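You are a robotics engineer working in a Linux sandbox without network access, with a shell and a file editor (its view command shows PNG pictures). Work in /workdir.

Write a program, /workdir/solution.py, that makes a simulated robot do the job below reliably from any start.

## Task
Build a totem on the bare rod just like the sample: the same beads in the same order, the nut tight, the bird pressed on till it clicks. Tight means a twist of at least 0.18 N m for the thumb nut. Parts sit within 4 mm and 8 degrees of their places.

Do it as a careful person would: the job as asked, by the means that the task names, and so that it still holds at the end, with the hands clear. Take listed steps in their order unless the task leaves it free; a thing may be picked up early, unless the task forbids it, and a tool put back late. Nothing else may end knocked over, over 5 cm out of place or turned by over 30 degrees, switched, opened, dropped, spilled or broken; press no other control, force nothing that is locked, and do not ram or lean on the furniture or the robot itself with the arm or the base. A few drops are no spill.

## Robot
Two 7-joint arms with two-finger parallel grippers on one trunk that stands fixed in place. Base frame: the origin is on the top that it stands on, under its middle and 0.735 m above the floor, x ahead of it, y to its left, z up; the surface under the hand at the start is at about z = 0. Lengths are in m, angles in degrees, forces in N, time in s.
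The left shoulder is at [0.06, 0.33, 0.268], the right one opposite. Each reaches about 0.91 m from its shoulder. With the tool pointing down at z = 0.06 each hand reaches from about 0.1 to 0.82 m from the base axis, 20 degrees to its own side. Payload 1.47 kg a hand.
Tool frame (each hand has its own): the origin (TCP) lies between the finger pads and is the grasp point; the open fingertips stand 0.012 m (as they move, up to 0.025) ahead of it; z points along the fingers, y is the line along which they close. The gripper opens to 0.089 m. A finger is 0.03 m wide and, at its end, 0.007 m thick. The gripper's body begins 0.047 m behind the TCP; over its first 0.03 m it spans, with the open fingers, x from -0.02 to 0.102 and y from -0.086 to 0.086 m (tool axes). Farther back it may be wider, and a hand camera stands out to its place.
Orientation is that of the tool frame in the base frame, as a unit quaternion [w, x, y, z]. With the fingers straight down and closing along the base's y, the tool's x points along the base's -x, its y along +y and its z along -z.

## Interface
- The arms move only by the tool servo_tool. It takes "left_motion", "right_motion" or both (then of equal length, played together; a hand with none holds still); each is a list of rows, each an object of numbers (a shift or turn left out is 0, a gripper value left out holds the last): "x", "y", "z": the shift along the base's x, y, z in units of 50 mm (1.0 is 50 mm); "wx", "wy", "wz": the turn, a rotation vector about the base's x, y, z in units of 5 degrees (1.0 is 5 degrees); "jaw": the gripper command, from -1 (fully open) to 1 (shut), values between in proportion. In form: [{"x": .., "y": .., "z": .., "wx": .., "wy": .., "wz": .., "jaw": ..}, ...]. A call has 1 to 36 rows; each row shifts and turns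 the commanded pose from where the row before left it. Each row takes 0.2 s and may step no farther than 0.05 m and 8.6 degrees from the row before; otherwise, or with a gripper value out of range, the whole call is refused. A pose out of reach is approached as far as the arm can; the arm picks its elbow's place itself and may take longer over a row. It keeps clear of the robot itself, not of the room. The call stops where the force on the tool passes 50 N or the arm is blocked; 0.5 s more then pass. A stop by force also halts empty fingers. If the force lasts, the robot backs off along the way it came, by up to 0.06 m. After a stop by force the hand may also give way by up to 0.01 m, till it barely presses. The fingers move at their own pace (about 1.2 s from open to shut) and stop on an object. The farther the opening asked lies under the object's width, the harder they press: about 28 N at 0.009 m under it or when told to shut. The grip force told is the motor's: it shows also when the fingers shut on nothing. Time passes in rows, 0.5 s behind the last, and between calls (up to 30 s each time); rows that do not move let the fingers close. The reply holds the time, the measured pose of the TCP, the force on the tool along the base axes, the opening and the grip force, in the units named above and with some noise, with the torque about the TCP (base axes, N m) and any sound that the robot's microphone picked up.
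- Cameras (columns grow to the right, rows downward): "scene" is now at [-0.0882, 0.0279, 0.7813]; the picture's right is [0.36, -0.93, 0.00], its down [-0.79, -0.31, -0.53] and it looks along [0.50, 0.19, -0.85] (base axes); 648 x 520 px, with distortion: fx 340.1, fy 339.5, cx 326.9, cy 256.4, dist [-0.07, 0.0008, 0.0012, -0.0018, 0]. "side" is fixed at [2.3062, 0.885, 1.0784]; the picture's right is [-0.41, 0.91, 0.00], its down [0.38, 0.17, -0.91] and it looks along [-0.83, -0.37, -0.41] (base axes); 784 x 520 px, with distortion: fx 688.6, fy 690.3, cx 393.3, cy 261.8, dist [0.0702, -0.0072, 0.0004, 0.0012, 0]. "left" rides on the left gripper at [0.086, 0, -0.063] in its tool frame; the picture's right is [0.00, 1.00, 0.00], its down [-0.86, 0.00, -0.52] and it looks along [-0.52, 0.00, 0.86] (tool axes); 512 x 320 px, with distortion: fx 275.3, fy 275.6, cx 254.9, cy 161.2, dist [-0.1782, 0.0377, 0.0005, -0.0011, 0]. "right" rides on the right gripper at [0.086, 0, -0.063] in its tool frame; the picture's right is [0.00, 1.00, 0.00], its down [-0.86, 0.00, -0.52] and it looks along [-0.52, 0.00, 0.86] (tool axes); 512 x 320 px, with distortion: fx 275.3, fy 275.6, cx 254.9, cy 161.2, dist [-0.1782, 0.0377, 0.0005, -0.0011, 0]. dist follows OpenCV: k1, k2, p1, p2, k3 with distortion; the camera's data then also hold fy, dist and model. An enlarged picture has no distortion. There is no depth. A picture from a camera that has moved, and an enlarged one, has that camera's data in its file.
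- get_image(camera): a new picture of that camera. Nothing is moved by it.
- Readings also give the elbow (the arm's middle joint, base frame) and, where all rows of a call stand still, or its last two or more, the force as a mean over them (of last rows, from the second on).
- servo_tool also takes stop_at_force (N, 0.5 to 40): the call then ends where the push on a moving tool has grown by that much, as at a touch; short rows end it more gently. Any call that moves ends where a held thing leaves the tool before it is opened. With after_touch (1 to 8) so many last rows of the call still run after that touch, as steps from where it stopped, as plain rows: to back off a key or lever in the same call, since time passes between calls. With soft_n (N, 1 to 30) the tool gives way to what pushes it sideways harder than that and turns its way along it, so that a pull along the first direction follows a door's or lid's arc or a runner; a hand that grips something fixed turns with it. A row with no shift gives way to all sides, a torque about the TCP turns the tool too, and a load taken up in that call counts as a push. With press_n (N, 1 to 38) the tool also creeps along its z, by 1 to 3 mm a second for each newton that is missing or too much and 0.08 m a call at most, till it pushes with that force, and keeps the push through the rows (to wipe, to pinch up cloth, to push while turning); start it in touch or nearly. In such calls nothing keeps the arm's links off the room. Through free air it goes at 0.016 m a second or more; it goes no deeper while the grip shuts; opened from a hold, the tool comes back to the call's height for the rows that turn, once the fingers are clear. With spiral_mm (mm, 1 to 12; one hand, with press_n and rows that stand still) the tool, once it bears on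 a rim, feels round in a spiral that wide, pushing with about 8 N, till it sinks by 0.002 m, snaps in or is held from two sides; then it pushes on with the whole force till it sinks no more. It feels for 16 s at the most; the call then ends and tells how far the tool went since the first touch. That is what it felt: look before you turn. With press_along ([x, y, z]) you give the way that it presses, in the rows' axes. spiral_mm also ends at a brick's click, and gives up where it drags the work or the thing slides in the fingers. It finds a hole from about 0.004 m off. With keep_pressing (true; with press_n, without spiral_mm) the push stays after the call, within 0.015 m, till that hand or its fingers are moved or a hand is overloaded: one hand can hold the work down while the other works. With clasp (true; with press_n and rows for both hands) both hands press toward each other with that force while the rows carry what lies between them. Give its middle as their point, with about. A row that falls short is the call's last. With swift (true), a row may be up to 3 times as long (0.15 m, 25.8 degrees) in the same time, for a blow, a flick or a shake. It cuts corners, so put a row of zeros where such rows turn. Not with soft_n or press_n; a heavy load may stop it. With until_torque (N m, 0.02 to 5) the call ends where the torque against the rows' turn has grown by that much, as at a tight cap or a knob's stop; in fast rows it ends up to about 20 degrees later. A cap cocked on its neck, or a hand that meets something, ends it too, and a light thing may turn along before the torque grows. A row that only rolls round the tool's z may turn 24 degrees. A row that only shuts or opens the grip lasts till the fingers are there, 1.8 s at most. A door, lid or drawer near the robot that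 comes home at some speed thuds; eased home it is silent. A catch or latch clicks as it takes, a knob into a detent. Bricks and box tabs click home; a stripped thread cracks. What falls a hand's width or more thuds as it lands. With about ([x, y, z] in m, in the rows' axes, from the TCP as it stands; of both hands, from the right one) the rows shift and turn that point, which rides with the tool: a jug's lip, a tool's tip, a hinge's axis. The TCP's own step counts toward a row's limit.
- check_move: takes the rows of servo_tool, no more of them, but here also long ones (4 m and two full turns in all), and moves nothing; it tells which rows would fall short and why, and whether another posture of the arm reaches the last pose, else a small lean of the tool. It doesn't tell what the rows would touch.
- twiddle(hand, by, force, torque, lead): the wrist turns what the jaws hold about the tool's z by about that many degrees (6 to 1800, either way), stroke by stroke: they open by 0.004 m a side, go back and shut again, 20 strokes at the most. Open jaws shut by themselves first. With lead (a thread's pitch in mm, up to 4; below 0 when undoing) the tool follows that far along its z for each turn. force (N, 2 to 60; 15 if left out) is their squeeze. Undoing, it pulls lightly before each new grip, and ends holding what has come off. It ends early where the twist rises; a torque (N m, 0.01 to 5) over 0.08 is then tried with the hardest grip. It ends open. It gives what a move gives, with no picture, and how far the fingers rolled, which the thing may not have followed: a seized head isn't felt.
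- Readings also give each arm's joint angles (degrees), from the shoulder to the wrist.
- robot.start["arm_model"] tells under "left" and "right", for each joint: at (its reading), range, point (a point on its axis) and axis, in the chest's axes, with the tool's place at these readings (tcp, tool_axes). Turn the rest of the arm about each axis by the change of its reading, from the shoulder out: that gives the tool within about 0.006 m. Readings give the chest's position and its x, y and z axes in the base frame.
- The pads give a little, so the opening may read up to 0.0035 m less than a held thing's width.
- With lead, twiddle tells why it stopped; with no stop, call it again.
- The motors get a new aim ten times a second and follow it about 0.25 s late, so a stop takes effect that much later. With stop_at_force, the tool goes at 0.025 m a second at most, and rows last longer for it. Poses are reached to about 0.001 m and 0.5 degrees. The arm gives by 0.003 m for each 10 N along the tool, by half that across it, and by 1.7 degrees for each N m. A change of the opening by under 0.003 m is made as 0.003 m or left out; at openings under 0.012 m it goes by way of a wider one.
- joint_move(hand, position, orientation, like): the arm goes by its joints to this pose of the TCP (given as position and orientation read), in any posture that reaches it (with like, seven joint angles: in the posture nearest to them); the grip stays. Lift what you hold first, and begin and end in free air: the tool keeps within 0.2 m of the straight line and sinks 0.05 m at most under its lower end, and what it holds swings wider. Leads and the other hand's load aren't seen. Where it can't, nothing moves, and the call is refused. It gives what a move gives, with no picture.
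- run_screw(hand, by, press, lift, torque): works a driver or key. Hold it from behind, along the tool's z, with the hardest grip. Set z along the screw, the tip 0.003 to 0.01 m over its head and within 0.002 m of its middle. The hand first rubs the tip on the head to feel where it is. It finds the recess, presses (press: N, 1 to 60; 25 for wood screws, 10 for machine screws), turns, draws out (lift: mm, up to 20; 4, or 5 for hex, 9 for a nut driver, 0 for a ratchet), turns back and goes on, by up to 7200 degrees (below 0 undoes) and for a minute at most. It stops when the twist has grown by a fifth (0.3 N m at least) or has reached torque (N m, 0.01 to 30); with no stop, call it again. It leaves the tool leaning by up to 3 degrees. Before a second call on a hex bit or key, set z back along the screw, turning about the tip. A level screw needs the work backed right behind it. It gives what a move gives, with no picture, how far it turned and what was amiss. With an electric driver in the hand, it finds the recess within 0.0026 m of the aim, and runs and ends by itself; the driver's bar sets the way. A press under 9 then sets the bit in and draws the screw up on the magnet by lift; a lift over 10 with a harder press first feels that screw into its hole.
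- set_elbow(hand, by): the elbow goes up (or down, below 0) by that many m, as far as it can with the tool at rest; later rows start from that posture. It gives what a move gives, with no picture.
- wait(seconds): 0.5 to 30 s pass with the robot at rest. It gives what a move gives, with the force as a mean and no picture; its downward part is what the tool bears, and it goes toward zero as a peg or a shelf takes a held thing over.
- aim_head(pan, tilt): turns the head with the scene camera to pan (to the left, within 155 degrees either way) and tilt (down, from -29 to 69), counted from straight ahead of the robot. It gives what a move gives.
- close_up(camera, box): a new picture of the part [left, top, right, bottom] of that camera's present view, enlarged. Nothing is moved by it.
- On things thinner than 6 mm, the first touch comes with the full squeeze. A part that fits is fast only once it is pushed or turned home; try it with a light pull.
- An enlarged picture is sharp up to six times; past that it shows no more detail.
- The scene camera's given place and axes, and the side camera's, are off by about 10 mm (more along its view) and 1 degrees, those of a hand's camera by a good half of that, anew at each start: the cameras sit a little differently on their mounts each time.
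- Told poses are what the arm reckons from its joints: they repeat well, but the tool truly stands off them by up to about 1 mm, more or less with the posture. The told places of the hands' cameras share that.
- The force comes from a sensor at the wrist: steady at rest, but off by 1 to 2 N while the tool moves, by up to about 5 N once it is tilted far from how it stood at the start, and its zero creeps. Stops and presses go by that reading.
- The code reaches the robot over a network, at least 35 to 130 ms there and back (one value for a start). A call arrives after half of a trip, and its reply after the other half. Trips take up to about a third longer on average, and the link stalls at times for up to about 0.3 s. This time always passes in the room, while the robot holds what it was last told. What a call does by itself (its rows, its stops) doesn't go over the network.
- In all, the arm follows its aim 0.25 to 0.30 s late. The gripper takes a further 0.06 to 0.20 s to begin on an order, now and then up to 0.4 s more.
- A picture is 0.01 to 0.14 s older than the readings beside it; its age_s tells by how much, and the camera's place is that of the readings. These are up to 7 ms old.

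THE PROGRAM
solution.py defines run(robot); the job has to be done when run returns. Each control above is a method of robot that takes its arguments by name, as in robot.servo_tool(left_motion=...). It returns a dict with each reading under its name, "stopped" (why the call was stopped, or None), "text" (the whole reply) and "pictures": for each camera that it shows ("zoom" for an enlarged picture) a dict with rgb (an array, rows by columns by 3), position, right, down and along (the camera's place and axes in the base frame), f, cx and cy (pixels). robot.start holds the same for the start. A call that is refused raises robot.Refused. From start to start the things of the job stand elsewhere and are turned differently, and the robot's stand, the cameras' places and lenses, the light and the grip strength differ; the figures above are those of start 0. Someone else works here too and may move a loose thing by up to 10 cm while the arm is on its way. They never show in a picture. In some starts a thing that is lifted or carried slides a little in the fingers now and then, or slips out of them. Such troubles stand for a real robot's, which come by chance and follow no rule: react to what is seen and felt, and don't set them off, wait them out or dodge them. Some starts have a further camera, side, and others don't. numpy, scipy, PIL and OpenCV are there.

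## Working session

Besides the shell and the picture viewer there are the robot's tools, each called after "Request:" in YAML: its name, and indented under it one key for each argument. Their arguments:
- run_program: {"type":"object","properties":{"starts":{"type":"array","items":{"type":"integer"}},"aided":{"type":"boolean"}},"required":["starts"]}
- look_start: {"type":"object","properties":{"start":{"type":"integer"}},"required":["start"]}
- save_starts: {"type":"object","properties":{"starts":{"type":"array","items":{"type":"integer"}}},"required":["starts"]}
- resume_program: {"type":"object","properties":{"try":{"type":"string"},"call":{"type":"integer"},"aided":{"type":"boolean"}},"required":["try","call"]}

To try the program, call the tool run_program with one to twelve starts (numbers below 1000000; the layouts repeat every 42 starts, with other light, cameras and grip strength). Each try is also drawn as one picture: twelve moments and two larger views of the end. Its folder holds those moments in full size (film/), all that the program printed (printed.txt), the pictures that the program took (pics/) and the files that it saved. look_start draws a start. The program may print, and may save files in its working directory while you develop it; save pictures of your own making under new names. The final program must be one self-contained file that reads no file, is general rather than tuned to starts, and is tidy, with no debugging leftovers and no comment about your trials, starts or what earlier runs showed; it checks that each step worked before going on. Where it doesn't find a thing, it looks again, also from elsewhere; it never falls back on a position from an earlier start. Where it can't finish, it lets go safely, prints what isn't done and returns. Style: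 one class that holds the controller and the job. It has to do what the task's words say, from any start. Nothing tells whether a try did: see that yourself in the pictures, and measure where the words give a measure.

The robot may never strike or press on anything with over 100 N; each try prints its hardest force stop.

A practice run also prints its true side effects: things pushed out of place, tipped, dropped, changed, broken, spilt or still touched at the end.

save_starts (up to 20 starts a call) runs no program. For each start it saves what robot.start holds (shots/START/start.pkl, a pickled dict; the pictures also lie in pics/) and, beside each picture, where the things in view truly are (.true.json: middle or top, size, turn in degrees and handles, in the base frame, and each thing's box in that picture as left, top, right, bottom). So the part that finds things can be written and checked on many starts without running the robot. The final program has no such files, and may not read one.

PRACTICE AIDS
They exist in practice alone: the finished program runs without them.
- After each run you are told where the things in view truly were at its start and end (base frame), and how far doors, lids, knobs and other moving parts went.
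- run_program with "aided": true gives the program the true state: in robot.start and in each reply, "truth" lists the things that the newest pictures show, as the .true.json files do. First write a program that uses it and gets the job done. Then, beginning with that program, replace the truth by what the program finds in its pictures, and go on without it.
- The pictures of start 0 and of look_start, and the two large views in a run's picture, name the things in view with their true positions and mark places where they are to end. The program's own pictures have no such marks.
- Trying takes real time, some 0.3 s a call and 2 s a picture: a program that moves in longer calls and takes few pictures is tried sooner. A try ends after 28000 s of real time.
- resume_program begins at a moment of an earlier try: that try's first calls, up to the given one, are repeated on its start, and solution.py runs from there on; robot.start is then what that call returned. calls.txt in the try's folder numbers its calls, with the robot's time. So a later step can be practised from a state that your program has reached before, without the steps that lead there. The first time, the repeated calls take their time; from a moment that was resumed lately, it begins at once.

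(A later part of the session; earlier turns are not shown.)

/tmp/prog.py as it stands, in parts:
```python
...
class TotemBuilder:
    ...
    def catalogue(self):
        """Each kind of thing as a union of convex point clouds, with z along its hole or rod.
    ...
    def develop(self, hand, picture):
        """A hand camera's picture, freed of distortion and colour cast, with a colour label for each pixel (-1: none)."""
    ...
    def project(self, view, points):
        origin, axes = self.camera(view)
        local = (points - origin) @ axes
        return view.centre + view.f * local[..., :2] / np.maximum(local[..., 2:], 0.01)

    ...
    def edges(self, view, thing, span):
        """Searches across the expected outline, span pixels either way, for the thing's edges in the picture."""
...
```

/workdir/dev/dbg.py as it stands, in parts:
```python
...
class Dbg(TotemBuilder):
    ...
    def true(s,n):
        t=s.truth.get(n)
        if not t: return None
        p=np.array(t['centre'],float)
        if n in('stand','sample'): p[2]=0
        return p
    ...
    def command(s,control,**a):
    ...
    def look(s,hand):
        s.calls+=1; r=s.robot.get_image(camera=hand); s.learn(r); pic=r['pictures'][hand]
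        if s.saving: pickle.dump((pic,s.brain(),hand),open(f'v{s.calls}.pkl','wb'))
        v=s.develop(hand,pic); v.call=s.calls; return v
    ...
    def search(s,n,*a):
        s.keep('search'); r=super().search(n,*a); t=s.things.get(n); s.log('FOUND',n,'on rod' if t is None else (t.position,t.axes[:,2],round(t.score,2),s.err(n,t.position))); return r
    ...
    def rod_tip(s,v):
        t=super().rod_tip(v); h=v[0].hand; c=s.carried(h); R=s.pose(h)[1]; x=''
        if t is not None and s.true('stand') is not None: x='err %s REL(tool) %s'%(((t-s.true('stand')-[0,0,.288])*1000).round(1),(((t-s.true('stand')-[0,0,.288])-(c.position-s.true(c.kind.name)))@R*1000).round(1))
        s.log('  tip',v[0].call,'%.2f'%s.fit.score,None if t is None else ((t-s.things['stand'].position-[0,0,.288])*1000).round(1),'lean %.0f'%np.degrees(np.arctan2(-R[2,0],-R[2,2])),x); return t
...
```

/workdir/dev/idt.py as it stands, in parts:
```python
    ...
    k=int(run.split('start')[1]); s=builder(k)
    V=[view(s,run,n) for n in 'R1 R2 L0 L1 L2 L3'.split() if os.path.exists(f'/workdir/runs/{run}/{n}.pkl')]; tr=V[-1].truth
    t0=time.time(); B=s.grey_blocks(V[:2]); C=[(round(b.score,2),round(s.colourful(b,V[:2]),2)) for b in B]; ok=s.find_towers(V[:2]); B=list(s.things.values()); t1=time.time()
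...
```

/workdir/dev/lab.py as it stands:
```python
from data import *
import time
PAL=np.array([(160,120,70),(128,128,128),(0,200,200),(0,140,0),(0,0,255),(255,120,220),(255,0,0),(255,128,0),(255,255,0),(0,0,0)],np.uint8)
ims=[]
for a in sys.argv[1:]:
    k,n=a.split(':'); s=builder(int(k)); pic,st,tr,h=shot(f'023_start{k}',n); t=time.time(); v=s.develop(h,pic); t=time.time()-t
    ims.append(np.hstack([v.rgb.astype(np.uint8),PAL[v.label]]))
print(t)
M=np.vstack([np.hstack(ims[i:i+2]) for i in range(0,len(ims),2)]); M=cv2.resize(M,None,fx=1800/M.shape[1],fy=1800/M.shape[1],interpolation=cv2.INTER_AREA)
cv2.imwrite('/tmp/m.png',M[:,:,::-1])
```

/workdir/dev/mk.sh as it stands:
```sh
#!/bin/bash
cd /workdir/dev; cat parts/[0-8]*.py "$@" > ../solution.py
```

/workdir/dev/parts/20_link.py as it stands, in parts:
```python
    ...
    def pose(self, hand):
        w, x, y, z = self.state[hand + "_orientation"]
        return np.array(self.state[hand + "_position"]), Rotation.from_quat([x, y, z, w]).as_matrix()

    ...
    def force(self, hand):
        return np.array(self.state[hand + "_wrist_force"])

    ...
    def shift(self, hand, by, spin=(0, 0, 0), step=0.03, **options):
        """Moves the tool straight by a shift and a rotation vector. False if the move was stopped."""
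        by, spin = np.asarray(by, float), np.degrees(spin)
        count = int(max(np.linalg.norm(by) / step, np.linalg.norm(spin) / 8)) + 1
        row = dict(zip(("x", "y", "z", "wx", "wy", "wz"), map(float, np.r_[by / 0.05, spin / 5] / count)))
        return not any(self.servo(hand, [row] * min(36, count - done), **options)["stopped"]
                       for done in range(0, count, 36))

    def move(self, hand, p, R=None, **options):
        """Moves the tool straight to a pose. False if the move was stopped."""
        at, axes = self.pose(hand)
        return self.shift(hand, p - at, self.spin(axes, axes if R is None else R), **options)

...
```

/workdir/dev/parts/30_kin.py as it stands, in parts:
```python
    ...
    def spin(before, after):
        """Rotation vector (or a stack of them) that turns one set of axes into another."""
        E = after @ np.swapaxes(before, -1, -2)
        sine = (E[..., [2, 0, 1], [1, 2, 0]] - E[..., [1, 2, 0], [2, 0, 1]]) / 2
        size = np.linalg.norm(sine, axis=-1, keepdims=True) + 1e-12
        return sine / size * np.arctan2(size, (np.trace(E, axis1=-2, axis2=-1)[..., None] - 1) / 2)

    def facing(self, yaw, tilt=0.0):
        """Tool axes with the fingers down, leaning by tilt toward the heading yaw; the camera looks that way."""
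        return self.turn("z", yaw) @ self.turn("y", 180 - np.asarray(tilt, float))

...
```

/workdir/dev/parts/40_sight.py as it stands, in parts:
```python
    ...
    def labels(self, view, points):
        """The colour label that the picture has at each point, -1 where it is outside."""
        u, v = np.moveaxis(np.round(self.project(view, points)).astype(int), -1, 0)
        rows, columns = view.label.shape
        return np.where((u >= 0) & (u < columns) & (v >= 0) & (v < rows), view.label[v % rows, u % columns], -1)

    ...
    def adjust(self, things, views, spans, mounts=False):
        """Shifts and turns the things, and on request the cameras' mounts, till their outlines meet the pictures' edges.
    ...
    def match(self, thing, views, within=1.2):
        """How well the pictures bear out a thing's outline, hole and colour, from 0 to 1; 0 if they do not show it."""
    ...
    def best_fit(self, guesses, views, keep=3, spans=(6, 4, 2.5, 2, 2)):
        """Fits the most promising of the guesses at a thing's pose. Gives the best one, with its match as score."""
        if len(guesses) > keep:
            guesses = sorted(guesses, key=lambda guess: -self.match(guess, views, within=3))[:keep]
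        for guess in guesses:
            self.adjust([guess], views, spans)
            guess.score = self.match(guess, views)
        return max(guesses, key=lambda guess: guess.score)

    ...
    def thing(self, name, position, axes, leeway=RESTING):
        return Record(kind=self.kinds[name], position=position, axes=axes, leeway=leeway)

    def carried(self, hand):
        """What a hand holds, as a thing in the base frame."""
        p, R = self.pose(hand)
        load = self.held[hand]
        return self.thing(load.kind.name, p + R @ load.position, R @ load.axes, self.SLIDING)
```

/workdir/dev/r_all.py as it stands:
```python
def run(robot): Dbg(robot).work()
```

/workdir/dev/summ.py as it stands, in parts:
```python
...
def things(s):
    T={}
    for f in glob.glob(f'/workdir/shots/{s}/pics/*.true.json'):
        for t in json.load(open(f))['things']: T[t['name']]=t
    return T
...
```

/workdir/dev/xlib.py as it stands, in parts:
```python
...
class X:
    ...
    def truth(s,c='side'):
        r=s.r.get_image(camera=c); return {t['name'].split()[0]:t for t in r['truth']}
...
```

Request:
run_program:
  starts: [3,19]
  aided: true

```text
start 3: the program ran to its end; ended at 134 s after 104 calls; force stops 0; side effects: none; picture: runs/026_start3/film.png
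truly, at the start (base frame, m): totem stand middle [0.499, 0.217, 0.144], turned -162.0 degrees; ball bead middle [0.414, -0.083, 0.02], turned 111.0 degrees; saucer bead middle [0.437, 0.051, 0.009], turned 170.0 degrees; melon bead middle [0.559, 0.071, 0.018], turned -85.0 degrees; drum bead middle [0.334, 0.071, 0.015], turned 87.0 degrees; diamond bead middle [0.242, -0.004, 0.015], turned 57.0 degrees; bell bead middle [0.7, 0.195, 0.017], turned -143.0 degrees; berry bead middle [0.602, 0.286, 0.014], turned 48.0 degrees; thumb nut middle [0.319, 0.224, 0.007], turned 173.0 degrees; bird finial middle [0.547, -0.064, 0.012], turned -109.0 degrees; sample totem middle [0.344, 0.451, 0.163], turned 58.0 degrees; cone bead middle [0.495, -0.014, 0.016], turned 45.0 degrees; barrel bead middle [0.361, -0.021, 0.023], turned 45.0 degrees
truly, at the end (base frame, m): totem stand middle [0.499, 0.217, 0.144], turned -162.0 degrees; ball bead middle [0.414, -0.083, 0.02], turned 111.0 degrees; saucer bead middle [0.437, 0.051, 0.009], turned 170.0 degrees; melon bead middle [0.559, 0.071, 0.018], turned -85.0 degrees; drum bead middle [0.334, 0.071, 0.015], turned 87.0 degrees; diamond bead middle [0.242, -0.004, 0.015], turned 57.0 degrees; bell bead middle [0.7, 0.195, 0.017], turned -143.0 degrees; berry bead middle [0.602, 0.286, 0.014], turned 48.0 degrees; bird finial middle [0.547, -0.064, 0.012], turned -109.0 degrees; sample totem middle [0.344, 0.451, 0.163], turned 58.0 degrees
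The ball: it moved, or something is in the way.
The ball: it moved, or something is in the way.
The ball: it moved, or something is in the way.
The ball: it moved, or something is in the way.
The ball: it moved, or something is in the way.
The ball: it moved, or something is in the way.
The ball: it moved, or something is in the way.
The ball: it moved, or something is in the way.
The ball: it moved, or something is in the way.
The ball: it moved, or something is in the way.
Not done: the ball is not on the rod.

start 19: the program ran to its end; ended at 145 s after 108 calls; force stops 0; side effects: none; picture: runs/026_start19/film.png
truly, at the start (base frame, m): totem stand middle [0.443, 0.192, 0.144], turned -128.0 degrees; ball bead middle [0.312, -0.128, 0.02], turned -156.0 degrees; saucer bead middle [0.673, 0.3, 0.009], turned -5.0 degrees; melon bead middle [0.526, 0.071, 0.018], turned -141.0 degrees; drum bead middle [0.168, 0.143, 0.015], turned 122.0 degrees; diamond bead middle [0.336, 0.12, 0.015], turned -123.0 degrees; bell bead middle [0.699, 0.151, 0.017], turned 4.0 degrees; berry bead middle [0.606, 0.19, 0.014], turned -43.0 degrees; thumb nut middle [0.389, -0.109, 0.007], turned -53.0 degrees; bird finial middle [0.618, 0.008, 0.012], turned -137.0 degrees; sample totem middle [0.322, 0.394, 0.163], turned 83.0 degrees; cone bead middle [0.495, -0.014, 0.016], turned 45.0 degrees; barrel bead middle [0.361, -0.021, 0.023], turned 45.0 degrees
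truly, at the end (base frame, m): totem stand middle [0.443, 0.192, 0.144], turned -128.0 degrees; ball bead middle [0.312, -0.128, 0.02], turned -156.0 degrees; saucer bead middle [0.673, 0.3, 0.009], turned -5.0 degrees; melon bead middle [0.526, 0.071, 0.018], turned -141.0 degrees; drum bead middle [0.168, 0.143, 0.015], turned 122.0 degrees; diamond bead middle [0.336, 0.12, 0.015], turned -123.0 degrees; bell bead middle [0.699, 0.151, 0.017], turned 4.0 degrees; berry bead middle [0.606, 0.19, 0.014], turned -43.0 degrees; thumb nut middle [0.389, -0.109, 0.007], turned -53.0 degrees; bird finial middle [0.618, 0.008, 0.012], turned -137.0 degrees; sample totem middle [0.322, 0.394, 0.163], turned 83.0 degrees
The ball: it moved, or something is in the way.
The ball: it moved, or something is in the way.
The ball: it moved, or something is in the way.
The ball: it moved, or something is in the way.
The ball: it moved, or something is in the way.
The ball: it moved, or something is in the way.
The ball: it moved, or something is in the way.
The ball: it moved, or something is in the way.
The ball: it moved, or something is in the way.
The ball: it moved, or something is in the way.
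Not done: the ball is not on the rod.
```

```bash
cd /workdir/runs; head -14 026_start3/log.txt; head -12 026_start19/log.txt; ls 026_start3 | tr '\n' ' '
cat > ../dev/data.py <<'E'
import sys,glob,pickle,os,subprocess,time,numpy as np,cv2
from types import SimpleNamespace as Record
np.set_printoptions(precision=4,suppress=True,linewidth=190)
src=''.join(open(f).read() for f in sorted(glob.glob('/workdir/dev/parts/[0-8]*.py')))
open('/tmp/prog.py','w').write(src); sys.path.insert(0,'/tmp')
import prog; TB=prog.TotemBuilder
SHORT={'totem':'stand','thumb':'nut'}
def rundir(run): return sorted(glob.glob(f'/workdir/runs/{run}'))[-1] if not run.startswith('/') else run
def revive(d):
    s=TB.__new__(TB); s.__dict__.update(d); s.kinds=s.catalogue()
    for t in [*s.things.values(),*filter(None,s.held.values())]: t.kind=s.kinds[t.kind.name]
    return s
def load(run,call):
    pic,d,h=pickle.load(open(f'{rundir(run)}/v{call}.pkl','rb')); s=revive(d); v=s.develop(h,pic); v.call=call; return s,v
def ckpt(run,name): return revive(pickle.load(open(glob.glob(f'{rundir(run)}/{name}*.ckpt')[0],'rb')))
def calls(run): return sorted(int(os.path.basename(f)[1:-4]) for f in glob.glob(f'{rundir(run)}/v*.pkl'))
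def draw(s,v,things,span=2,k=3,box=None):
    im=cv2.resize(v.rgb.clip(0,255).astype(np.uint8),None,fx=k,fy=k,interpolation=cv2.INTER_CUBIC)
    for t in things:
        e=s.edges(v,t,span)
        if e is None: continue
        uv=s.project(v,e.points)
        for a,n,o,w in zip(uv,e.normals,e.offset,e.weight):
            cv2.circle(im,tuple(((a+.5)*k*4).astype(int).tolist()),4,(255,255,255),-1,cv2.LINE_AA,2)
            cv2.circle(im,tuple(((a+n*o+.5)*k*4).astype(int).tolist()),4,(255,0,0) if w>.5 else (0,0,255),-1,cv2.LINE_AA,2)
    if box is not None: im=im[max(box[1],0)*k:box[3]*k,max(box[0],0)*k:box[2]*k]
    return im
def crop(s,v,t,r=90,k=3,span=2,at=None):
    u=s.project(v,t.position if at is None else at).astype(int).clip(r,np.array(v.label.shape[::-1])-r)
    im=draw(s,v,[t],span,k,(u[0]-r,u[1]-r,u[0]+r,u[1]+r)).copy(); cv2.putText(im,str(v.call),(3,16),0,.6,(255,0,0),2); return im
def save(ims,cols=3):
    while len(ims)%cols and len(ims)>cols: ims.append(ims[0]*0)
    cv2.imwrite('/tmp/m.png',np.vstack([np.hstack(ims[i:i+cols]) for i in range(0,len(ims),cols)])[:,:,::-1])
E
cd ../dev; mkdir -p old; mv cal*.py idt.py rd*.py lab.py shp*.py col.py carve.py ovl.py old/
```

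```text
[25 39] survey samp 0.67/3 stan 0.52/2 melo 0.86/2 sauc 0.84/1 ball 0.81/2 bell 0.80/3 barr 0.75/1 drum 0.73/1 nut 0.72/0 berr 0.69/2 cone 0.69/1 diam 0.68/2 bird 0.59/3 MISSING set() [array([-1.1, -0.8, -4.6]), array([-5.9,  2.3, -2. ])]
[28 45] read 28 ball saucer melon drum diamond bell berry
[30 47] read 30 ball saucer melon drum diamond bell berry
[30 47] ==== CKPT ball cpu 7
[33 53] approach ball left tilt 0 cpu 2
[34 53]   confirm bird 34 True 0.52 err [ 0.1  1.  -0.1] tilt 84
[37 57]   confirm ball 37 False 0.30 err [0.2 0.8 0. ] tilt 0
[40 61] approach ball left tilt -0 cpu 2
[41 61]   confirm bird 41 True 0.52 err [ 0.4  0.9 -0.1] tilt 84
[44 65]   confirm ball 44 False 0.28 err [0.1 0.6 0. ] tilt 0
[47 69] approach ball left tilt 0 cpu 2
[48 69]   confirm bird 48 True 0.52 err [ 0.5  0.9 -0.1] tilt 84
[51 73]   confirm ball 51 False 0.32 err [-0.1  1.1 -0. ] tilt 0
[54 77] approach ball left tilt -0 cpu 1
[26 41] survey samp 0.67/2 stan 0.65/1 melo 0.84/2 diam 0.84/2 bell 0.83/2 sauc 0.81/2 berr 0.78/2 drum 0.76/2 barr 0.74/2 cone 0.74/1 ball 0.68/2 nut 0.53/2 bird 0.52/4 MISSING set() [array([6. , 1.6, 5.8]), array([-5. , -4.7, -5.2])]
[29 48] read 29 ball saucer melon drum diamond bell berry
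[34 55] read 34 ball saucer melon drum diamond bell berry
[34 55] ==== CKPT ball cpu 7
[37 62] approach ball left tilt -0 cpu 1
[41 65]   confirm ball 41 False 0.30 err [2.2 0.5 0. ] tilt 0
[44 70] approach ball left tilt -0 cpu 1
[48 73]   confirm ball 48 False 0.25 err [2.1 1.  0. ] tilt 0
[51 78] approach ball left tilt 0 cpu 1
[55 81]   confirm ball 55 False 0.27 err [2.1 1.2 0. ] tilt 0
[58 86] approach ball left tilt 0 cpu 1
[62 89]   confirm ball 62 False 0.24 err [2.2 1.4 0. ] tilt 0
30_ball.ckpt calls.txt film film.png log.txt pics printed.txt solution.py v100.pkl v16.pkl v19.pkl v22.pkl v25.pkl v28.pkl v30.pkl v34.pkl v37.pkl v41.pkl v44.pkl v48.pkl v5.pkl v51.pkl v55.pkl v58.pkl v62.pkl v65.pkl v69.pkl v72.pkl v76.pkl v79.pkl v83.pkl v86.pkl v9.pkl v90.pkl v93.pkl v97.pkl 
```

```bash
cd /workdir/dev; cat > t.py <<'E'
from data import *
ims=[]
for run,c in (('026_start3',34),('026_start3',37),('026_start19',41)):
    s,v=load(run,c); t=s.things['ball']; f=s.best_fit([s.thing('ball',t.position,t.axes)],[v],spans=(14,8,4,2.5,2)); e=s.edges(v,f,2.4)
    print(f.score,(~e.rim).sum(),e.offset[~e.rim].mean(),e.offset[~e.rim].std(),e.weight[~e.rim].mean(),e.offset[e.rim].mean(),e.offset[e.rim].std(),e.weight[e.rim].mean()); ims.append(crop(s,v,f))
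save(ims)
E
python3 t.py
```

```text
0.8961212186166841 113 -0.0796292229349506 0.6269144968141281 1.0 0.09498158426064476 0.2517224199366617 1.0
0.2996926740935659 160 1.5176166482502593 0.7908862740287561 0.98471546 0.28098049843683803 0.6618491855278279 1.0
0.30098795262850453 130 1.5312746723504875 0.7285044002774018 0.98190635 0.26603998479343194 0.6191173460454462 0.99983466
```

View /tmp/m.png

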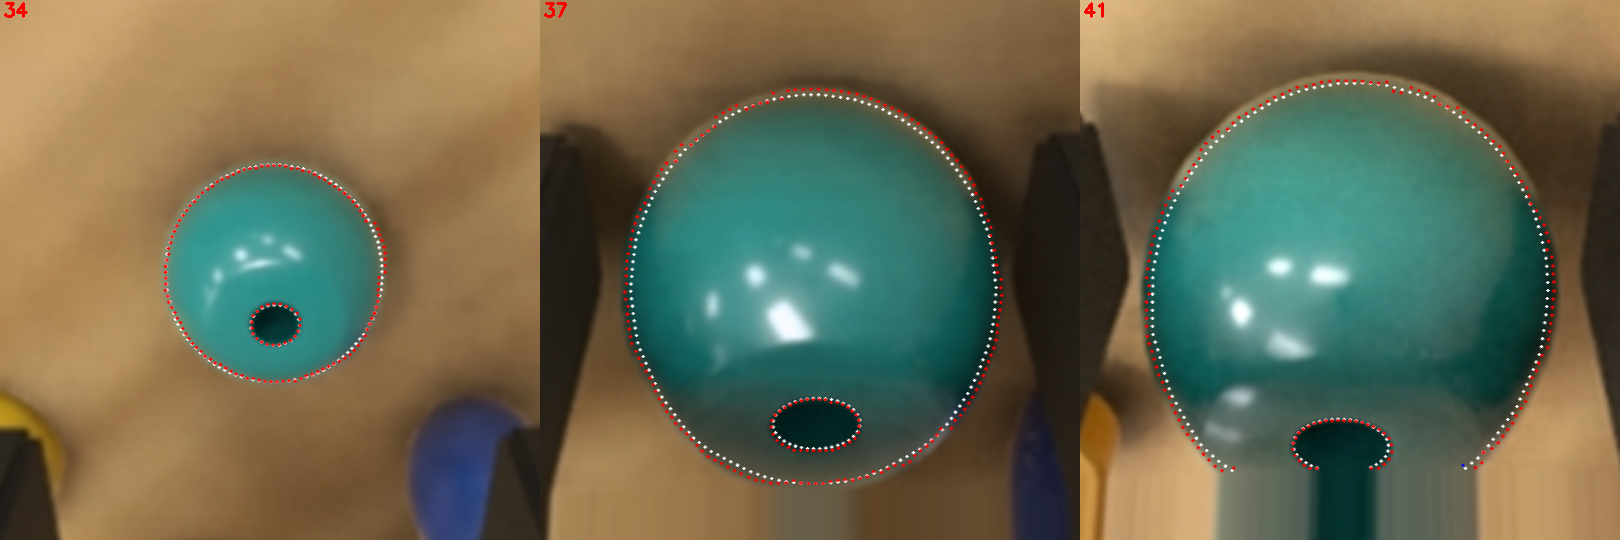

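```bash
cd /workdir/dev; cat > sub.py <<'E'
import glob
def sub(a,b,n=1):
    hits=[p for p in sorted(glob.glob('/workdir/dev/parts/*.py')) if a in open(p).read()]
    assert len(hits)==1,(hits,a); s=open(hits[0]).read(); assert n==0 or s.count(a)==1,('many',a); open(hits[0],'w').write(s.replace(a,b))
def method(name,text):
    """replace a whole method (with its decorator)"""
    import re
    for p in sorted(glob.glob('/workdir/dev/parts/*.py')):
        s=open(p).read(); m=re.search(r'(    @staticmethod\n)?    def %s\(.*?\n(?=\n    (@|def |# -)|\Z)'%name,s,re.S)
        if m: open(p,'w').write(s[:m.start()]+text+s[m.end()+(0 if text else 1):]); return
    raise KeyError(name)
E
python3 - <<'E'
from sub import *
method('match','''    def match(self, thing, views, blur=1.2):
        """How well the pictures bear out a thing's outline, hole and colour, from 0 to 1; 0 if they do not show it."""
        scores, sizes = [0], [1e-3]
        for view in views:
            within = blur * max(1, 0.0009 * view.f / np.linalg.norm(thing.position - view.position))
            edge = self.edges(view, thing, 2 * within)
            if edge and (~edge.rim).sum() > 8:
                met = edge.weight / (1 + (edge.offset / within) ** 4)
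                inner = 0.7 * edge.points + 0.3 * (thing.position + thing.kind.heart @ thing.axes.T)
                coloured = np.mean(self.labels(view, inner[~edge.rim]) == list(self.COLOURS).index(thing.kind.colour))
                hole = met[edge.rim].mean() if edge.rim.sum() > 3 and thing.kind.name != "stand" else 0.8
                scores.append(met[~edge.rim].mean() * min(1, 0.3 + coloured) * (0.4 + 0.6 * hole))
                sizes.append(len(met))
        return np.average(scores, weights=sizes)
''')
sub("views, within=3)","views, blur=3)")
E
./mk.sh dbg.py r_all.py; python3 t.py
```

```text
0.9532220393513858 113 -0.0796292229349506 0.6269144968141281 1.0 0.09498158426064476 0.2517224199366617 1.0
0.672430733284644 160 1.5176166482502593 0.7908862740287561 0.98471546 0.28098049843683803 0.6618491855278279 1.0
0.3890884290633089 130 1.5312746723504875 0.7285044002774018 0.98190635 0.26603998479343194 0.6191173460454462 0.99983466
```

Request:
run_program:
  starts: [3,19]
  aided: true

```text
start 3: the program ran to its end; ended at 136 s after 104 calls; force stops 0; side effects: none; picture: runs/027_start3/film.png
truly, at the start (base frame, m): totem stand middle [0.499, 0.217, 0.144], turned -162.0 degrees; ball bead middle [0.414, -0.083, 0.02], turned 111.0 degrees; saucer bead middle [0.437, 0.051, 0.009], turned 170.0 degrees; melon bead middle [0.559, 0.071, 0.018], turned -85.0 degrees; drum bead middle [0.334, 0.071, 0.015], turned 87.0 degrees; diamond bead middle [0.242, -0.004, 0.015], turned 57.0 degrees; bell bead middle [0.7, 0.195, 0.017], turned -143.0 degrees; berry bead middle [0.602, 0.286, 0.014], turned 48.0 degrees; thumb nut middle [0.319, 0.224, 0.007], turned 173.0 degrees; bird finial middle [0.547, -0.064, 0.012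], turned -109.0 degrees; sample totem middle [0.344, 0.451, 0.163], turned 58.0 degrees; cone bead middle [0.495, -0.014, 0.016], turned 45.0 degrees; barrel bead middle [0.361, -0.021, 0.023], turned 45.0 degrees
truly, at the end (base frame, m): totem stand middle [0.499, 0.217, 0.144], turned -162.0 degrees; ball bead middle [0.414, -0.083, 0.02], turned 111.0 degrees; saucer bead middle [0.437, 0.051, 0.009], turned 170.0 degrees; melon bead middle [0.559, 0.071, 0.018], turned -85.0 degrees; drum bead middle [0.334, 0.071, 0.015], turned 87.0 degrees; diamond bead middle [0.242, -0.004, 0.015], turned 57.0 degrees; bell bead middle [0.7, 0.195, 0.017], turned -143.0 degrees; berry bead middle [0.602, 0.286, 0.014], turned 48.0 degrees; bird finial middle [0.547, -0.064, 0.012], turned -109.0 degrees; sample totem middle [0.344, 0.451, 0.163], turned 58.0 degrees
The ball: it moved, or something is in the way.
The ball: it moved, or something is in the way.
The ball: it moved, or something is in the way.
The ball: it moved, or something is in the way.
The ball: it moved, or something is in the way.
The ball: it moved, or something is in the way.
The ball: it moved, or something is in the way.
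The ball: it moved, or something is in the way.
The ball: it moved, or something is in the way.
The ball: it moved, or something is in the way.
Not done: the ball is not on the rod.

start 19: the program crashed; ended at 300 s after 213 calls; force stops 0; side effects: none; picture: runs/027_start19/film.png
truly, at the start (base frame, m): totem stand middle [0.443, 0.192, 0.144], turned -128.0 degrees; ball bead middle [0.312, -0.128, 0.02], turned -156.0 degrees; saucer bead middle [0.673, 0.3, 0.009], turned -5.0 degrees; melon bead middle [0.526, 0.071, 0.018], turned -141.0 degrees; drum bead middle [0.168, 0.143, 0.015], turned 122.0 degrees; diamond bead middle [0.336, 0.12, 0.015], turned -123.0 degrees; bell bead middle [0.699, 0.151, 0.017], turned 4.0 degrees; berry bead middle [0.606, 0.19, 0.014], turned -43.0 degrees; thumb nut middle [0.389, -0.109, 0.007], turned -53.0 degrees; bird finial middle [0.618, 0.008, 0.012], turned -137.0 degrees; sample totem middle [0.322, 0.394, 0.163], turned 83.0 degrees; cone bead middle [0.495, -0.014, 0.016], turned 45.0 degrees; barrel bead middle [0.361, -0.021, 0.023], turned 45.0 degrees
truly, at the end (base frame, m): totem stand middle [0.443, 0.192, 0.144], turned -128.0 degrees; ball bead middle [0.442, 0.192, 0.065], turned 4.0 degrees; saucer bead middle [0.444, 0.191, 0.094], turned 5.0 degrees; melon bead middle [0.444, 0.191, 0.121], turned -77.0 degrees; drum bead middle [0.444, 0.191, 0.154], turned -77.0 degrees; diamond bead middle [0.443, 0.193, 0.184], turned -96.0 degrees; bell bead middle [0.443, 0.192, 0.216], turned 70.0 degrees; berry bead middle [0.442, 0.192, 0.247], turned 5.0 degrees; thumb nut middle [0.389, -0.109, 0.007], turned -53.0 degrees; bird finial middle [0.618, 0.008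, 0.012], turned -137.0 degrees; sample totem middle [0.322, 0.394, 0.163], turned 83.0 degrees; barrel bead middle [0.361, -0.021, 0.023], turned 45.0 degrees; cone bead middle [0.495, -0.014, 0.016], turned 45.0 degrees
Traceback (most recent call last):
  File "solution.py", line 1286, in run
    def run(robot): Dbg(robot).work()
                    ~~~~~~~~~~~~~~~^^
  File "solution.py", line 1284, in work
    try: super().work()
         ~~~~~~~~~~~~^^
  File "solution.py", line 1200, in work
    self.mount("nut")
    ~~~~~~~~~~^^^^^^^
  File "solution.py", line 1253, in mount
    def mount(s,n): s.keep(n); return super().mount(n)
                                      ~~~~~~~~~~~~~^^^
  File "solution.py", line 1156, in mount
    hand = self.fetch(name)
  File "solution.py", line 971, in fetch
    hand = self.approach(name)
  File "solution.py", line 1258, in approach
    t0=time.process_time(); h=super().approach(n); R=s.pose(h)[1]; s.log('approach',n,h,'tilt %.0f'%np.degrees(np.arcsin(-R[2,0])),'cpu %.0f'%(time.process_time()-t0)); return h
                              ~~~~~~~~~~~~~~~~^^^
  File "solution.py", line 961, in approach
    if onward and not self.feasible(hand, *self.threadings(load), opening=opening, load=load, work="stand"):
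                                           ~~~~~~~~~~~~~~~^^^^^^
  File "solution.py", line 1069, in threadings
    falls = (0,) * (swung == lean)
            ~~~~~^~~~~~~~~~~~~~~~~
TypeError: can't multiply sequence by non-int of type 'numpy.bool'
```

```bash
cd /workdir/runs; sed -n 4,12p 027_start3/log.txt; cut -c1-260 027_start19/log.txt
```

```text
[30 47] ==== CKPT ball cpu 7
[33 54] approach ball left tilt 0 cpu 2
[34 54]   confirm bird 34 True 0.51 err [ 2.5 -1.  -0.1] tilt 84
[37 57]   confirm ball 37 False 0.37 err [2.5 1.5 0. ] tilt 0
[40 61] approach ball left tilt -0 cpu 1
[41 61]   confirm bird 41 True 0.54 err [ 3.4 -1.2 -0.1] tilt 84
[44 65]   confirm ball 44 False 0.36 err [2.4 1.4 0. ] tilt 0
[47 70] approach ball left tilt 0 cpu 2
[48 70]   confirm bird 48 True 0.54 err [ 3.5 -0.8 -0.1] tilt 84
[26 41] survey samp 0.69/2 stan 0.67/1 diam 0.91/1 bell 0.89/1 melo 0.88/1 ball 0.84/3 sauc 0.83/0 berr 0.81/0 cone 0.80/1 barr 0.79/1 bird 0.59/2 drum 0.58/2 nut 0.54/2 MISSING set() [array([8.4, 1.4, 7.8]), array([-4.9, -2.5, -1.3])]
[29 48] read 29 ball saucer melon drum diamond bell berry
[34 56] read 34 ball saucer melon drum diamond bell berry
[34 56] ==== CKPT ball cpu 7
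[37 62] approach ball left tilt 0 cpu 2
[45 70]   load 45 0.63 slide 0.4 turn 1.3 o 0.0468 27.3 err [-0.7  1.6 -0.8] tilt 0
[45 70] ==== CKPT thread cpu 9
[49 75]   load 49 0.80 slide 0.5 turn 1.0 o 0.0468 27.0 err [ 0.4 -1.3 -0.5] tilt 0
[49 75]   tip 47 0.79 [-0.6 -1.8 -2. ] lean 1 err [ 0.1 -2.4 -2. ] REL(tool) [-0.9  0.7  1.5]
[52 82]    servo l [0.4426, 0.1918, 0.2827] F [0.3, 0.2, -0.6] T [-0.04, 0.04, 0.0] o 0.0463 26.8 stopped in row 20 (left hand): the force on the tool changed by as much as was asked; the commanded pose now lies on the row's line, as far along as the tool got 
[52 82] ==== CKPT swing cpu 10
[55 86]    servo l [0.4469, 0.1952, 0.278] F [1.9, 0.7, -12.0] T [-0.38, -0.15, -0.05] o 0.0468 26.6 stopped in row 1 (left hand): the force on the tool changed by as much as was asked; the commanded pose now lies on the row's line, as far along as the tool go
[56 87]    servo l [0.4471, 0.1952, 0.2768] F [0.9, 1.8, -7.0] T [-0.33, -0.06, -0.06] o 0.0468 26.6 stopped in row 1 (left hand): the force on the tool changed by as much as was asked; the commanded pose now lies on the row's line, as far along as the tool go
[57 88]    servo l [0.4471, 0.1952, 0.2763] F [0.2, 1.7, -4.2] T [-0.3, -0.02, -0.03] o 0.0468 27.3 stopped in row 1 (left hand): the force on the tool changed by as much as was asked; the commanded pose now lies on the row's line, as far along as the tool got
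[58 89]    servo l [0.4471, 0.1952, 0.2763] F [-0.2, 1.2, -2.1] T [-0.29, -0.02, -0.08] o 0.0468 27.1 stopped in row 1 (left hand): the force on the tool changed by as much as was asked; the commanded pose now lies on the row's line, as far along as the tool g
[58 89]   let go, above seat 207 lean 50 F [-0.2  1.2 -2.1]
[59 90]    servo l [0.447, 0.1951, 0.2761] F [0.7, 0.2, -1.3] T [-0.12, 0.18, -0.03] o 0.0608 0.0  ['heard: thud']
[61 91]   on_rod ball 61 False 0.00 [0. 0. 0.]
[61 91] ==== CKPT search cpu 10
[64 94]   on_rod ball 64 True 0.68 [-0.5 -1.2  0.6]
[64 94] FOUND ball on rod
[64 94] ==== CKPT saucer cpu 10
[67 100] approach saucer left tilt 0 cpu 2
[75 109]   load 75 0.73 slide -0.5 turn 3.8 o 0.0559 27.3 err [-1.  -2.6 -2.2] tilt 0
[75 109] ==== CKPT thread cpu 12
[80 114]   load 80 0.74 slide 0.7 turn 1.4 o 0.0556 26.4 err [-0.5 -2.  -1.7] tilt 4
[80 114]   tip 78 0.69 [-0.3 -1.1  0.1] lean 4 err [ 0.5 -1.7  0.1] REL(tool) [ 0.9  0.1 -1.8]
[83 119] ==== CKPT swing cpu 14
[86 130]   let go, above seat 5 lean 50 F [ 0.1 -1.6 -1.5]
[89 132]   on_rod saucer 89 True 0.70 [ 0.9 -2.3  0.6]
[89 132] ==== CKPT melon cpu 14
[94 140] approach melon left tilt -0 cpu 2
[102 148]   load 102 0.79 slide 0.1 turn 1.1 o 0.0463 27.5 err [ 0.1 -2.7  0.2] tilt 0
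[102 148] ==== CKPT thread cpu 16
[107 154]   load 107 0.82 slide 0.1 turn 0.3 o 0.0463 27.2 err [ 2.2 -0.1 -0.3] tilt 0
[107 154]   tip 105 0.33 [ 0.6 -1.  -1.3] lean -0 err [ 1.4 -1.6 -1.4] REL(tool) [-1.6 -0.5  1.1]
[110 161] ==== CKPT swing cpu 17
[113 171]   let go, above seat 5 lean -75 F [ 0.6 -0.1 -0.9]
[116 173]   on_rod melon 116 True 0.67 [ 2.1 -0.8 -0.7]
[116 173] ==== CKPT drum cpu 18
[120 183] approach drum left tilt -15 cpu 1
[128 190]   load 128 0.55 slide 0.5 turn 0.4 o 0.0408 26.4 err [ 1.9 -0.6 -1.1] tilt 0
[128 190] ==== CKPT thread cpu 19
[133 197]   load 133 0.72 slide -1.0 turn 0.7 o 0.0408 26.8 err [-1.4  1.9 -2.2] tilt 0
[133 197]   tip 131 0.28 [-1.8  0.8 -1.7] lean -15 err [-1.   0.2 -1.8] REL(tool) [ 1.8 -0.1 -0. ]
[136 203] ==== CKPT swing cpu 19
[137 205]   let go, above seat 80 lean -15 F [-0.1  0.1 -0.2]
[140 208]   on_rod drum 140 True 0.56 [-1.3 -0.3  0.1]
[140 208] ==== CKPT diamond cpu 19
[143 213] approach diamond left tilt -0 cpu 1
[151 220]   load 151 0.92 slide 0.2 turn 1.0 o 0.0515 28.0 err [-2.4 -0.4  0.2] tilt 1
[151 220] ==== CKPT thread cpu 21
[156 225]   load 156 0.89 slide -0.7 turn 1.6 o 0.0515 27.7 err [-1.4 -0.2 -0.6] tilt 1
[156 225]   tip 154 0.60 [-2.3  0.9 -1.4] lean -0 err [-1.5  0.4 -1.4] REL(tool) [-0.6  0.   0.8]
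[159 232] ==== CKPT swing cpu 22
[160 233]   let go, above seat 66 lean -0 F [-0.3 -0.2 -0.1]
[163 235]   on_rod diamond 163 True 0.70 [-1.8  0.6  0.5]
[163 235] ==== CKPT bell cpu 22
[167 242] approach bell left tilt -0 cpu 1
[175 250]   load 175 0.81 slide -0.2 turn 1.6 o 0.0515 27.6 err [-1.8 -0.9 -0.3] tilt 0
[175 250] ==== CKPT thread cpu 23
[180 256]   load 180 0.77 slide -0.2 turn 1.8 o 0.0515 26.9 err [-0.7 -1.9 -1.3] tilt 0
[180 256]   tip 178 0.24 [-1.  -1.7 -1.9] lean 0 err [-0.2 -2.2 -1.9] REL(tool) [0.3 0.4 0.6]
[183 263] ==== CKPT swing cpu 24
[184 264]   let go, above seat 34 lean 0 F [ 0.1 -0.2 -0.6]
[187 266]   on_rod bell 187 True 0.72 [ 0.6 -1.1  1.2]
[187 266] ==== CKPT berry cpu 24
[191 272] approach berry left tilt 0 cpu 1
[199 279]   load 199 0.99 slide 0.5 turn 0.8 o 0.0351 27.8 err [-0.1 -2.2 -0.4] tilt 0
[199 279] ==== CKPT thread cpu 25
[204 284]   load 204 0.94 slide 0.7 turn 0.8 o 0.0351 27.4 err [ 2.3 -1.   0.2] tilt 0
[204 284]   tip 202 0.20 [-0.5 -2.6 -2.2] lean 0 err [ 0.3 -3.1 -2.3] REL(tool) [-2.8 -0.7  2.5]
[207 287]    servo l [0.4418, 0.1911, 0.3142] F [0.9, -0.2, 0.4] T [0.05, -0.01, 0.0] o 0.0351 27.3 stopped in row 5 (left hand): the force on the tool changed by as much as was asked; the commanded pose now lies on the row's line, as far along as the tool got
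[208 296]    servo l [0.4428, 0.192, 0.2605] F [-0.2, -0.3, 5.2] T [0.04, -0.08, 0.0] o 0.0351 27.1  ['the left tool went since the first touch: [0.0014, 0.0009, -0.0535]']
[209 296] ==== CKPT swing cpu 26
[210 298]   let go, above seat 5 lean 1 F [ 0.3 -0.1  0.4]
[213 300]   on_rod berry 213 True 0.54 [-0.3 -1.2  1.3]
[213 300] ==== CKPT nut cpu 26
[213 300] end cpu 26
```

```bash
cd /workdir/dev; cat > t.py <<'E'
from data import *
a=load('026_start3',5)[1]; b=load('027_start3',5)[1]; print(np.abs(a.rgb-b.rgb).mean(),a.position,b.position,cv2.phaseCorrelate(a.rgb[...,1],b.rgb[...,1]))
s,v=load('027_start19',213)
print({n:t['size'] for n,t in s.truth.items()}); print({n:round(2000*k.reach,1) for n,k in s.kinds.items() if hasattr(k,'reach')})
ims=[]
for c in (49,80,107,133,156,180,204):
    s,v=load('027_start19',c); t=s.carried('left'); s.adjust([t],[v],(4,3,2)); e=s.edges(v,t,3); print(t.kind.name,e.offset[~e.rim].mean().round(2),e.offset[~e.rim].std().round(2),e.offset[e.rim].mean().round(2)); ims.append(crop(s,v,t,r=80,k=2,span=3))
for c in (49,107,204):
    s,v=load('027_start19',c); S=s.things['stand']; v0=load('027_start19',c-2)[1]; s.rod_tip([v0,v]); st=s.best_fit([s.thing('stand',S.position,S.axes)],[v0,v]); rod=s.best_fit([s.thing('rod',st.position,st.axes,s.UPRIGHT_ROD)],[v0,v],spans=(5,4,3,2,2))
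    ims.append(crop(s,v,rod,r=32,k=5,at=rod.position+[0,0,.275]))
save(ims,5)
E
python3 t.py
cat > r_sw.py <<'E'
import glob
def run(robot):
    import time
    t=robot.start['t']; f=[f for f in glob.glob('/workdir/runs/027_start19/*_swing.ckpt') if abs(pickle.load(open(f,'rb'))['state']['t']-t)<.3][0]
    s=Dbg(robot,f); s.saving=False; h='left'; L=s.held[h]; n=L.kind.name
    z=s.carried(h).position[2]; s.shift(h,[0,0,.288-L.kind.height/2-.004-z],stop_at_force=6)
    P,A=s.pose(h); yaw=np.degrees(np.arctan2(A[1,1],A[0,1]))-90; R=s.facing(yaw,-75 if n=='melon' else 50); w=s.spin(A,R); u=w/np.linalg.norm(w)
    def rot(w): s.shift(h,[0,0,0],w,about=(s.pose(h)[1]@L.position).tolist())
    def tell(k):
        s.command('wait',seconds=.5); s.look(h); T=np.array(s.state[h+'_ft_torque']); F=s.force(h); print(n,k,'tilt',s.truth[n]['tilt'],'T.u %.2f'%(T@u),T,F)
    tell('before'); rot(w+u*.1); tell(0)
    for k in range(1,10): rot(-u*np.radians(1.5)); tell(k*1.5)
E
./mk.sh dbg.py r_sw.py
```

```text
1.9144661 [ 0.4291 -0.2033  0.5591] [ 0.4294 -0.2025  0.5597] ((0.7333000714310174, 0.529363057290368), 1.015286421585083)
{'stand': [0.13, 0.13, 0.288], 'ball': [0.048, 0.048, 0.04], 'saucer': [0.056, 0.056, 0.018], 'melon': [0.047, 0.047, 0.036], 'drum': [0.041, 0.041, 0.03], 'diamond': [0.052, 0.052, 0.03], 'bell': [0.052, 0.052, 0.034], 'berry': [0.036, 0.036, 0.027], 'nut': [0.03, 0.03, 0.014], 'bird': [0.062, 0.026, 0.048], 'sample': [0.13, 0.13, 0.326], 'cone': [0.048, 0.048, 0.031], 'barrel': [0.038, 0.038, 0.046]}
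{'ball': np.float64(46.4), 'saucer': np.float64(55.6), 'melon': np.float64(45.2), 'drum': np.float64(40.6), 'diamond': np.float64(50.8), 'berry': np.float64(35.4), 'barrel': np.float64(36.4), 'bell': np.float64(50.0), 'cone': np.float64(47.6), 'nut': np.float64(30.0), 'bird': np.float64(68.3)}
ball 0.61 1.18 -0.02
saucer 1.06 1.01 0.79
melon -1.06 1.03 -0.26
drum 1.03 0.45 0.68
diamond 0.6 0.86 0.54
bell 0.77 1.23 0.44
berry -0.59 0.48 -0.06
```

View /tmp/m.png

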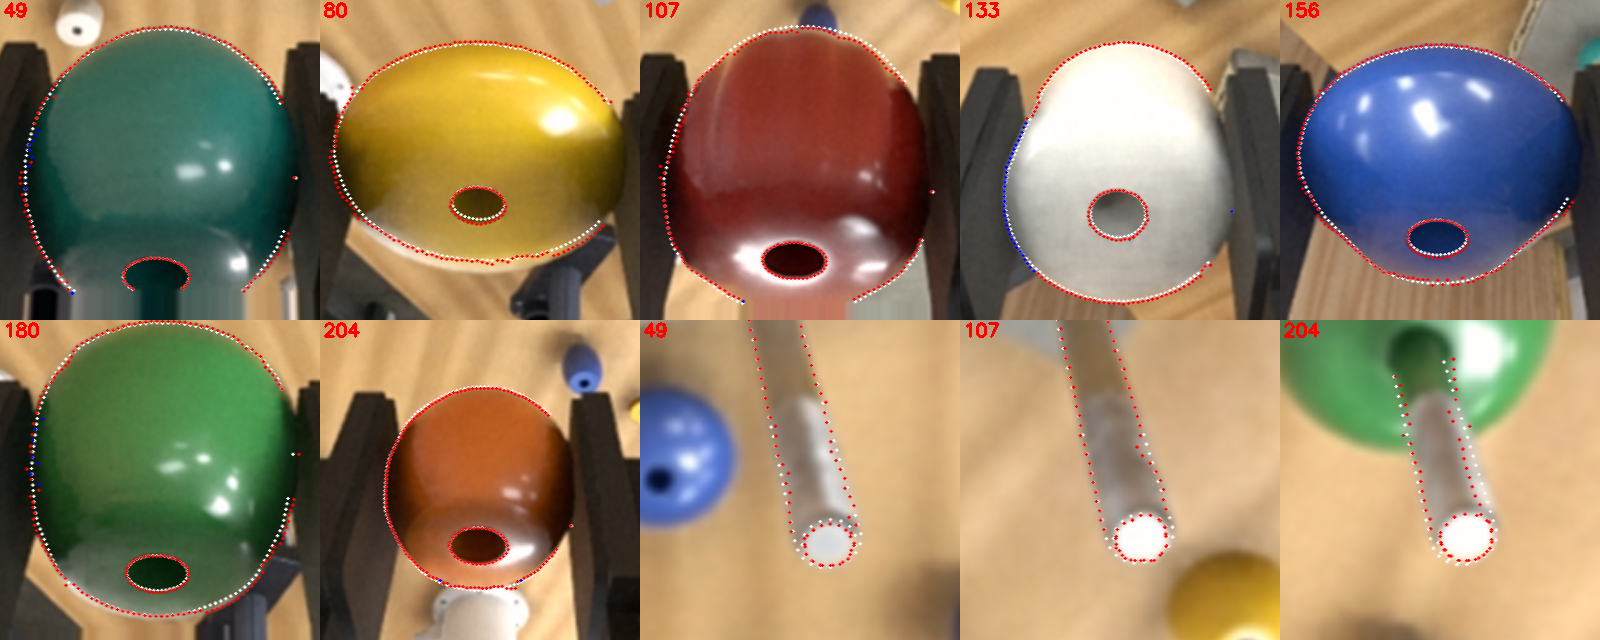

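Request:
resume_program:
  try: "027_start19"
  call: 52
  aided: true

```text
start 19: the program ran to its end; ended at 106 s after 33 calls; force stops 0; side effects: totem teal ball is still touched; picture: runs/028_start19/film.png
truly, at the start (base frame, m): totem stand middle [0.443, 0.192, 0.144], turned -128.0 degrees; ball bead middle [0.312, -0.128, 0.02], turned -156.0 degrees; saucer bead middle [0.673, 0.3, 0.009], turned -5.0 degrees; melon bead middle [0.526, 0.071, 0.018], turned -141.0 degrees; drum bead middle [0.168, 0.143, 0.015], turned 122.0 degrees; diamond bead middle [0.336, 0.12, 0.015], turned -123.0 degrees; bell bead middle [0.699, 0.151, 0.017], turned 4.0 degrees; berry bead middle [0.606, 0.19, 0.014], turned -43.0 degrees; thumb nut middle [0.389, -0.109, 0.007], turned -53.0 degrees; bird finial middle [0.618, 0.008, 0.012], turned -137.0 degrees; sample totem middle [0.322, 0.394, 0.163], turned 83.0 degrees; cone bead middle [0.495, -0.014, 0.016], turned 45.0 degrees; barrel bead middle [0.361, -0.021, 0.023], turned 45.0 degrees
truly, at the end (base frame, m): totem stand middle [0.443, 0.192, 0.144], turned -128.0 degrees; ball bead middle [0.443, 0.192, 0.266], turned 5.0 degrees; saucer bead middle [0.673, 0.3, 0.009], turned -5.0 degrees; melon bead middle [0.526, 0.071, 0.018], turned -141.0 degrees; drum bead middle [0.168, 0.143, 0.015], turned 122.0 degrees; diamond bead middle [0.336, 0.12, 0.015], turned -123.0 degrees; bell bead middle [0.699, 0.151, 0.017], turned 4.0 degrees; berry bead middle [0.606, 0.19, 0.014], turned -43.0 degrees; thumb nut middle [0.389, -0.109, 0.007], turned -53.0 degrees; bird finial middle [0.618, 0.008, 0.012], turned -137.0 degrees; sample totem middle [0.322, 0.394, 0.163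], turned 83.0 degrees; cone bead middle [0.495, -0.014, 0.016], turned 45.0 degrees; barrel bead middle [0.361, -0.021, 0.023], turned 45.0 degrees
ball before tilt 4 T.u 0.04 [-0.19 -0.11  0.  ] [-0.7  0.8 -0.6]
ball 0 tilt 4 T.u 0.23 [-0.4  -0.04 -0.07] [-1.2  0.5  0.2]
ball 1.5 tilt 4 T.u 0.27 [-0.38  0.03 -0.07] [-1.3  0.4  1.7]
ball 3.0 tilt 4 T.u 0.26 [-0.38  0.02 -0.03] [-0.5  0.5  1.2]
ball 4.5 tilt 4 T.u 0.25 [-0.31  0.07 -0.03] [-3.1  2.2  0.4]
ball 6.0 tilt 4 T.u 0.24 [-0.29  0.07 -0.02] [ 0.2  0.3 -1.5]
ball 7.5 tilt 4 T.u 0.21 [-0.21  0.1  -0.03] [ 0.6  0.8 -1.8]
ball 9.0 tilt 4 T.u 0.22 [-0.23  0.09 -0.02] [ 0.4  0.6 -1.9]
ball 10.5 tilt 4 T.u 0.24 [-0.18  0.16 -0.02] [ 0.4  0.4 -2.1]
ball 12.0 tilt 4 T.u 0.26 [-0.19  0.18 -0.05] [-0.1  0.7 -1.7]
ball 13.5 tilt 4 T.u 0.22 [-0.17  0.14 -0.03] [-1.8  1.6 -3.5]
```

```bash
cd /workdir/dev; cat > r_sw.py <<'E'
import glob
def run(robot):
    s=Dbg(robot,'/workdir/runs/027_start19/45_thread.ckpt'); s.saving=False; h='left'; L=s.held[h]; n=L.kind.name
    s.command('wait',seconds=.5); P,A=s.pose(h)
    s.move(h,np.r_[.443,.192,.335]); s.look(h); P,A=s.pose(h); off=P-s.true(n); S=s.true('stand'); print(A,off)
    for dy in (0,.0008,-.0008):
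        s.move(h,S+off+[0,0,.312]+A[:,1]*dy); s.shift(h,[0,0,-.02],step=.003); print('dy',dy)
        for k in range(9):
            s.shift(h,[0,0,-.005],step=.002); s.look(h); t=s.truth[n]
            print(' z %.1f'%(1000*(t['centre'][2]-.02)),((s.true(n)-S)@A*1000).round(0)[:2],t['tilt'],'F',(s.force(h)@A).round(1),'T',(np.array(s.state[h+'_ft_torque'])@A).round(2),s.truth['stand']['centre'][:2],s.truth['stand']['tilt'])
        s.shift(h,[0,0,.07],step=.005)
E
./mk.sh dbg.py r_sw.py
```

```text
(no output)
```

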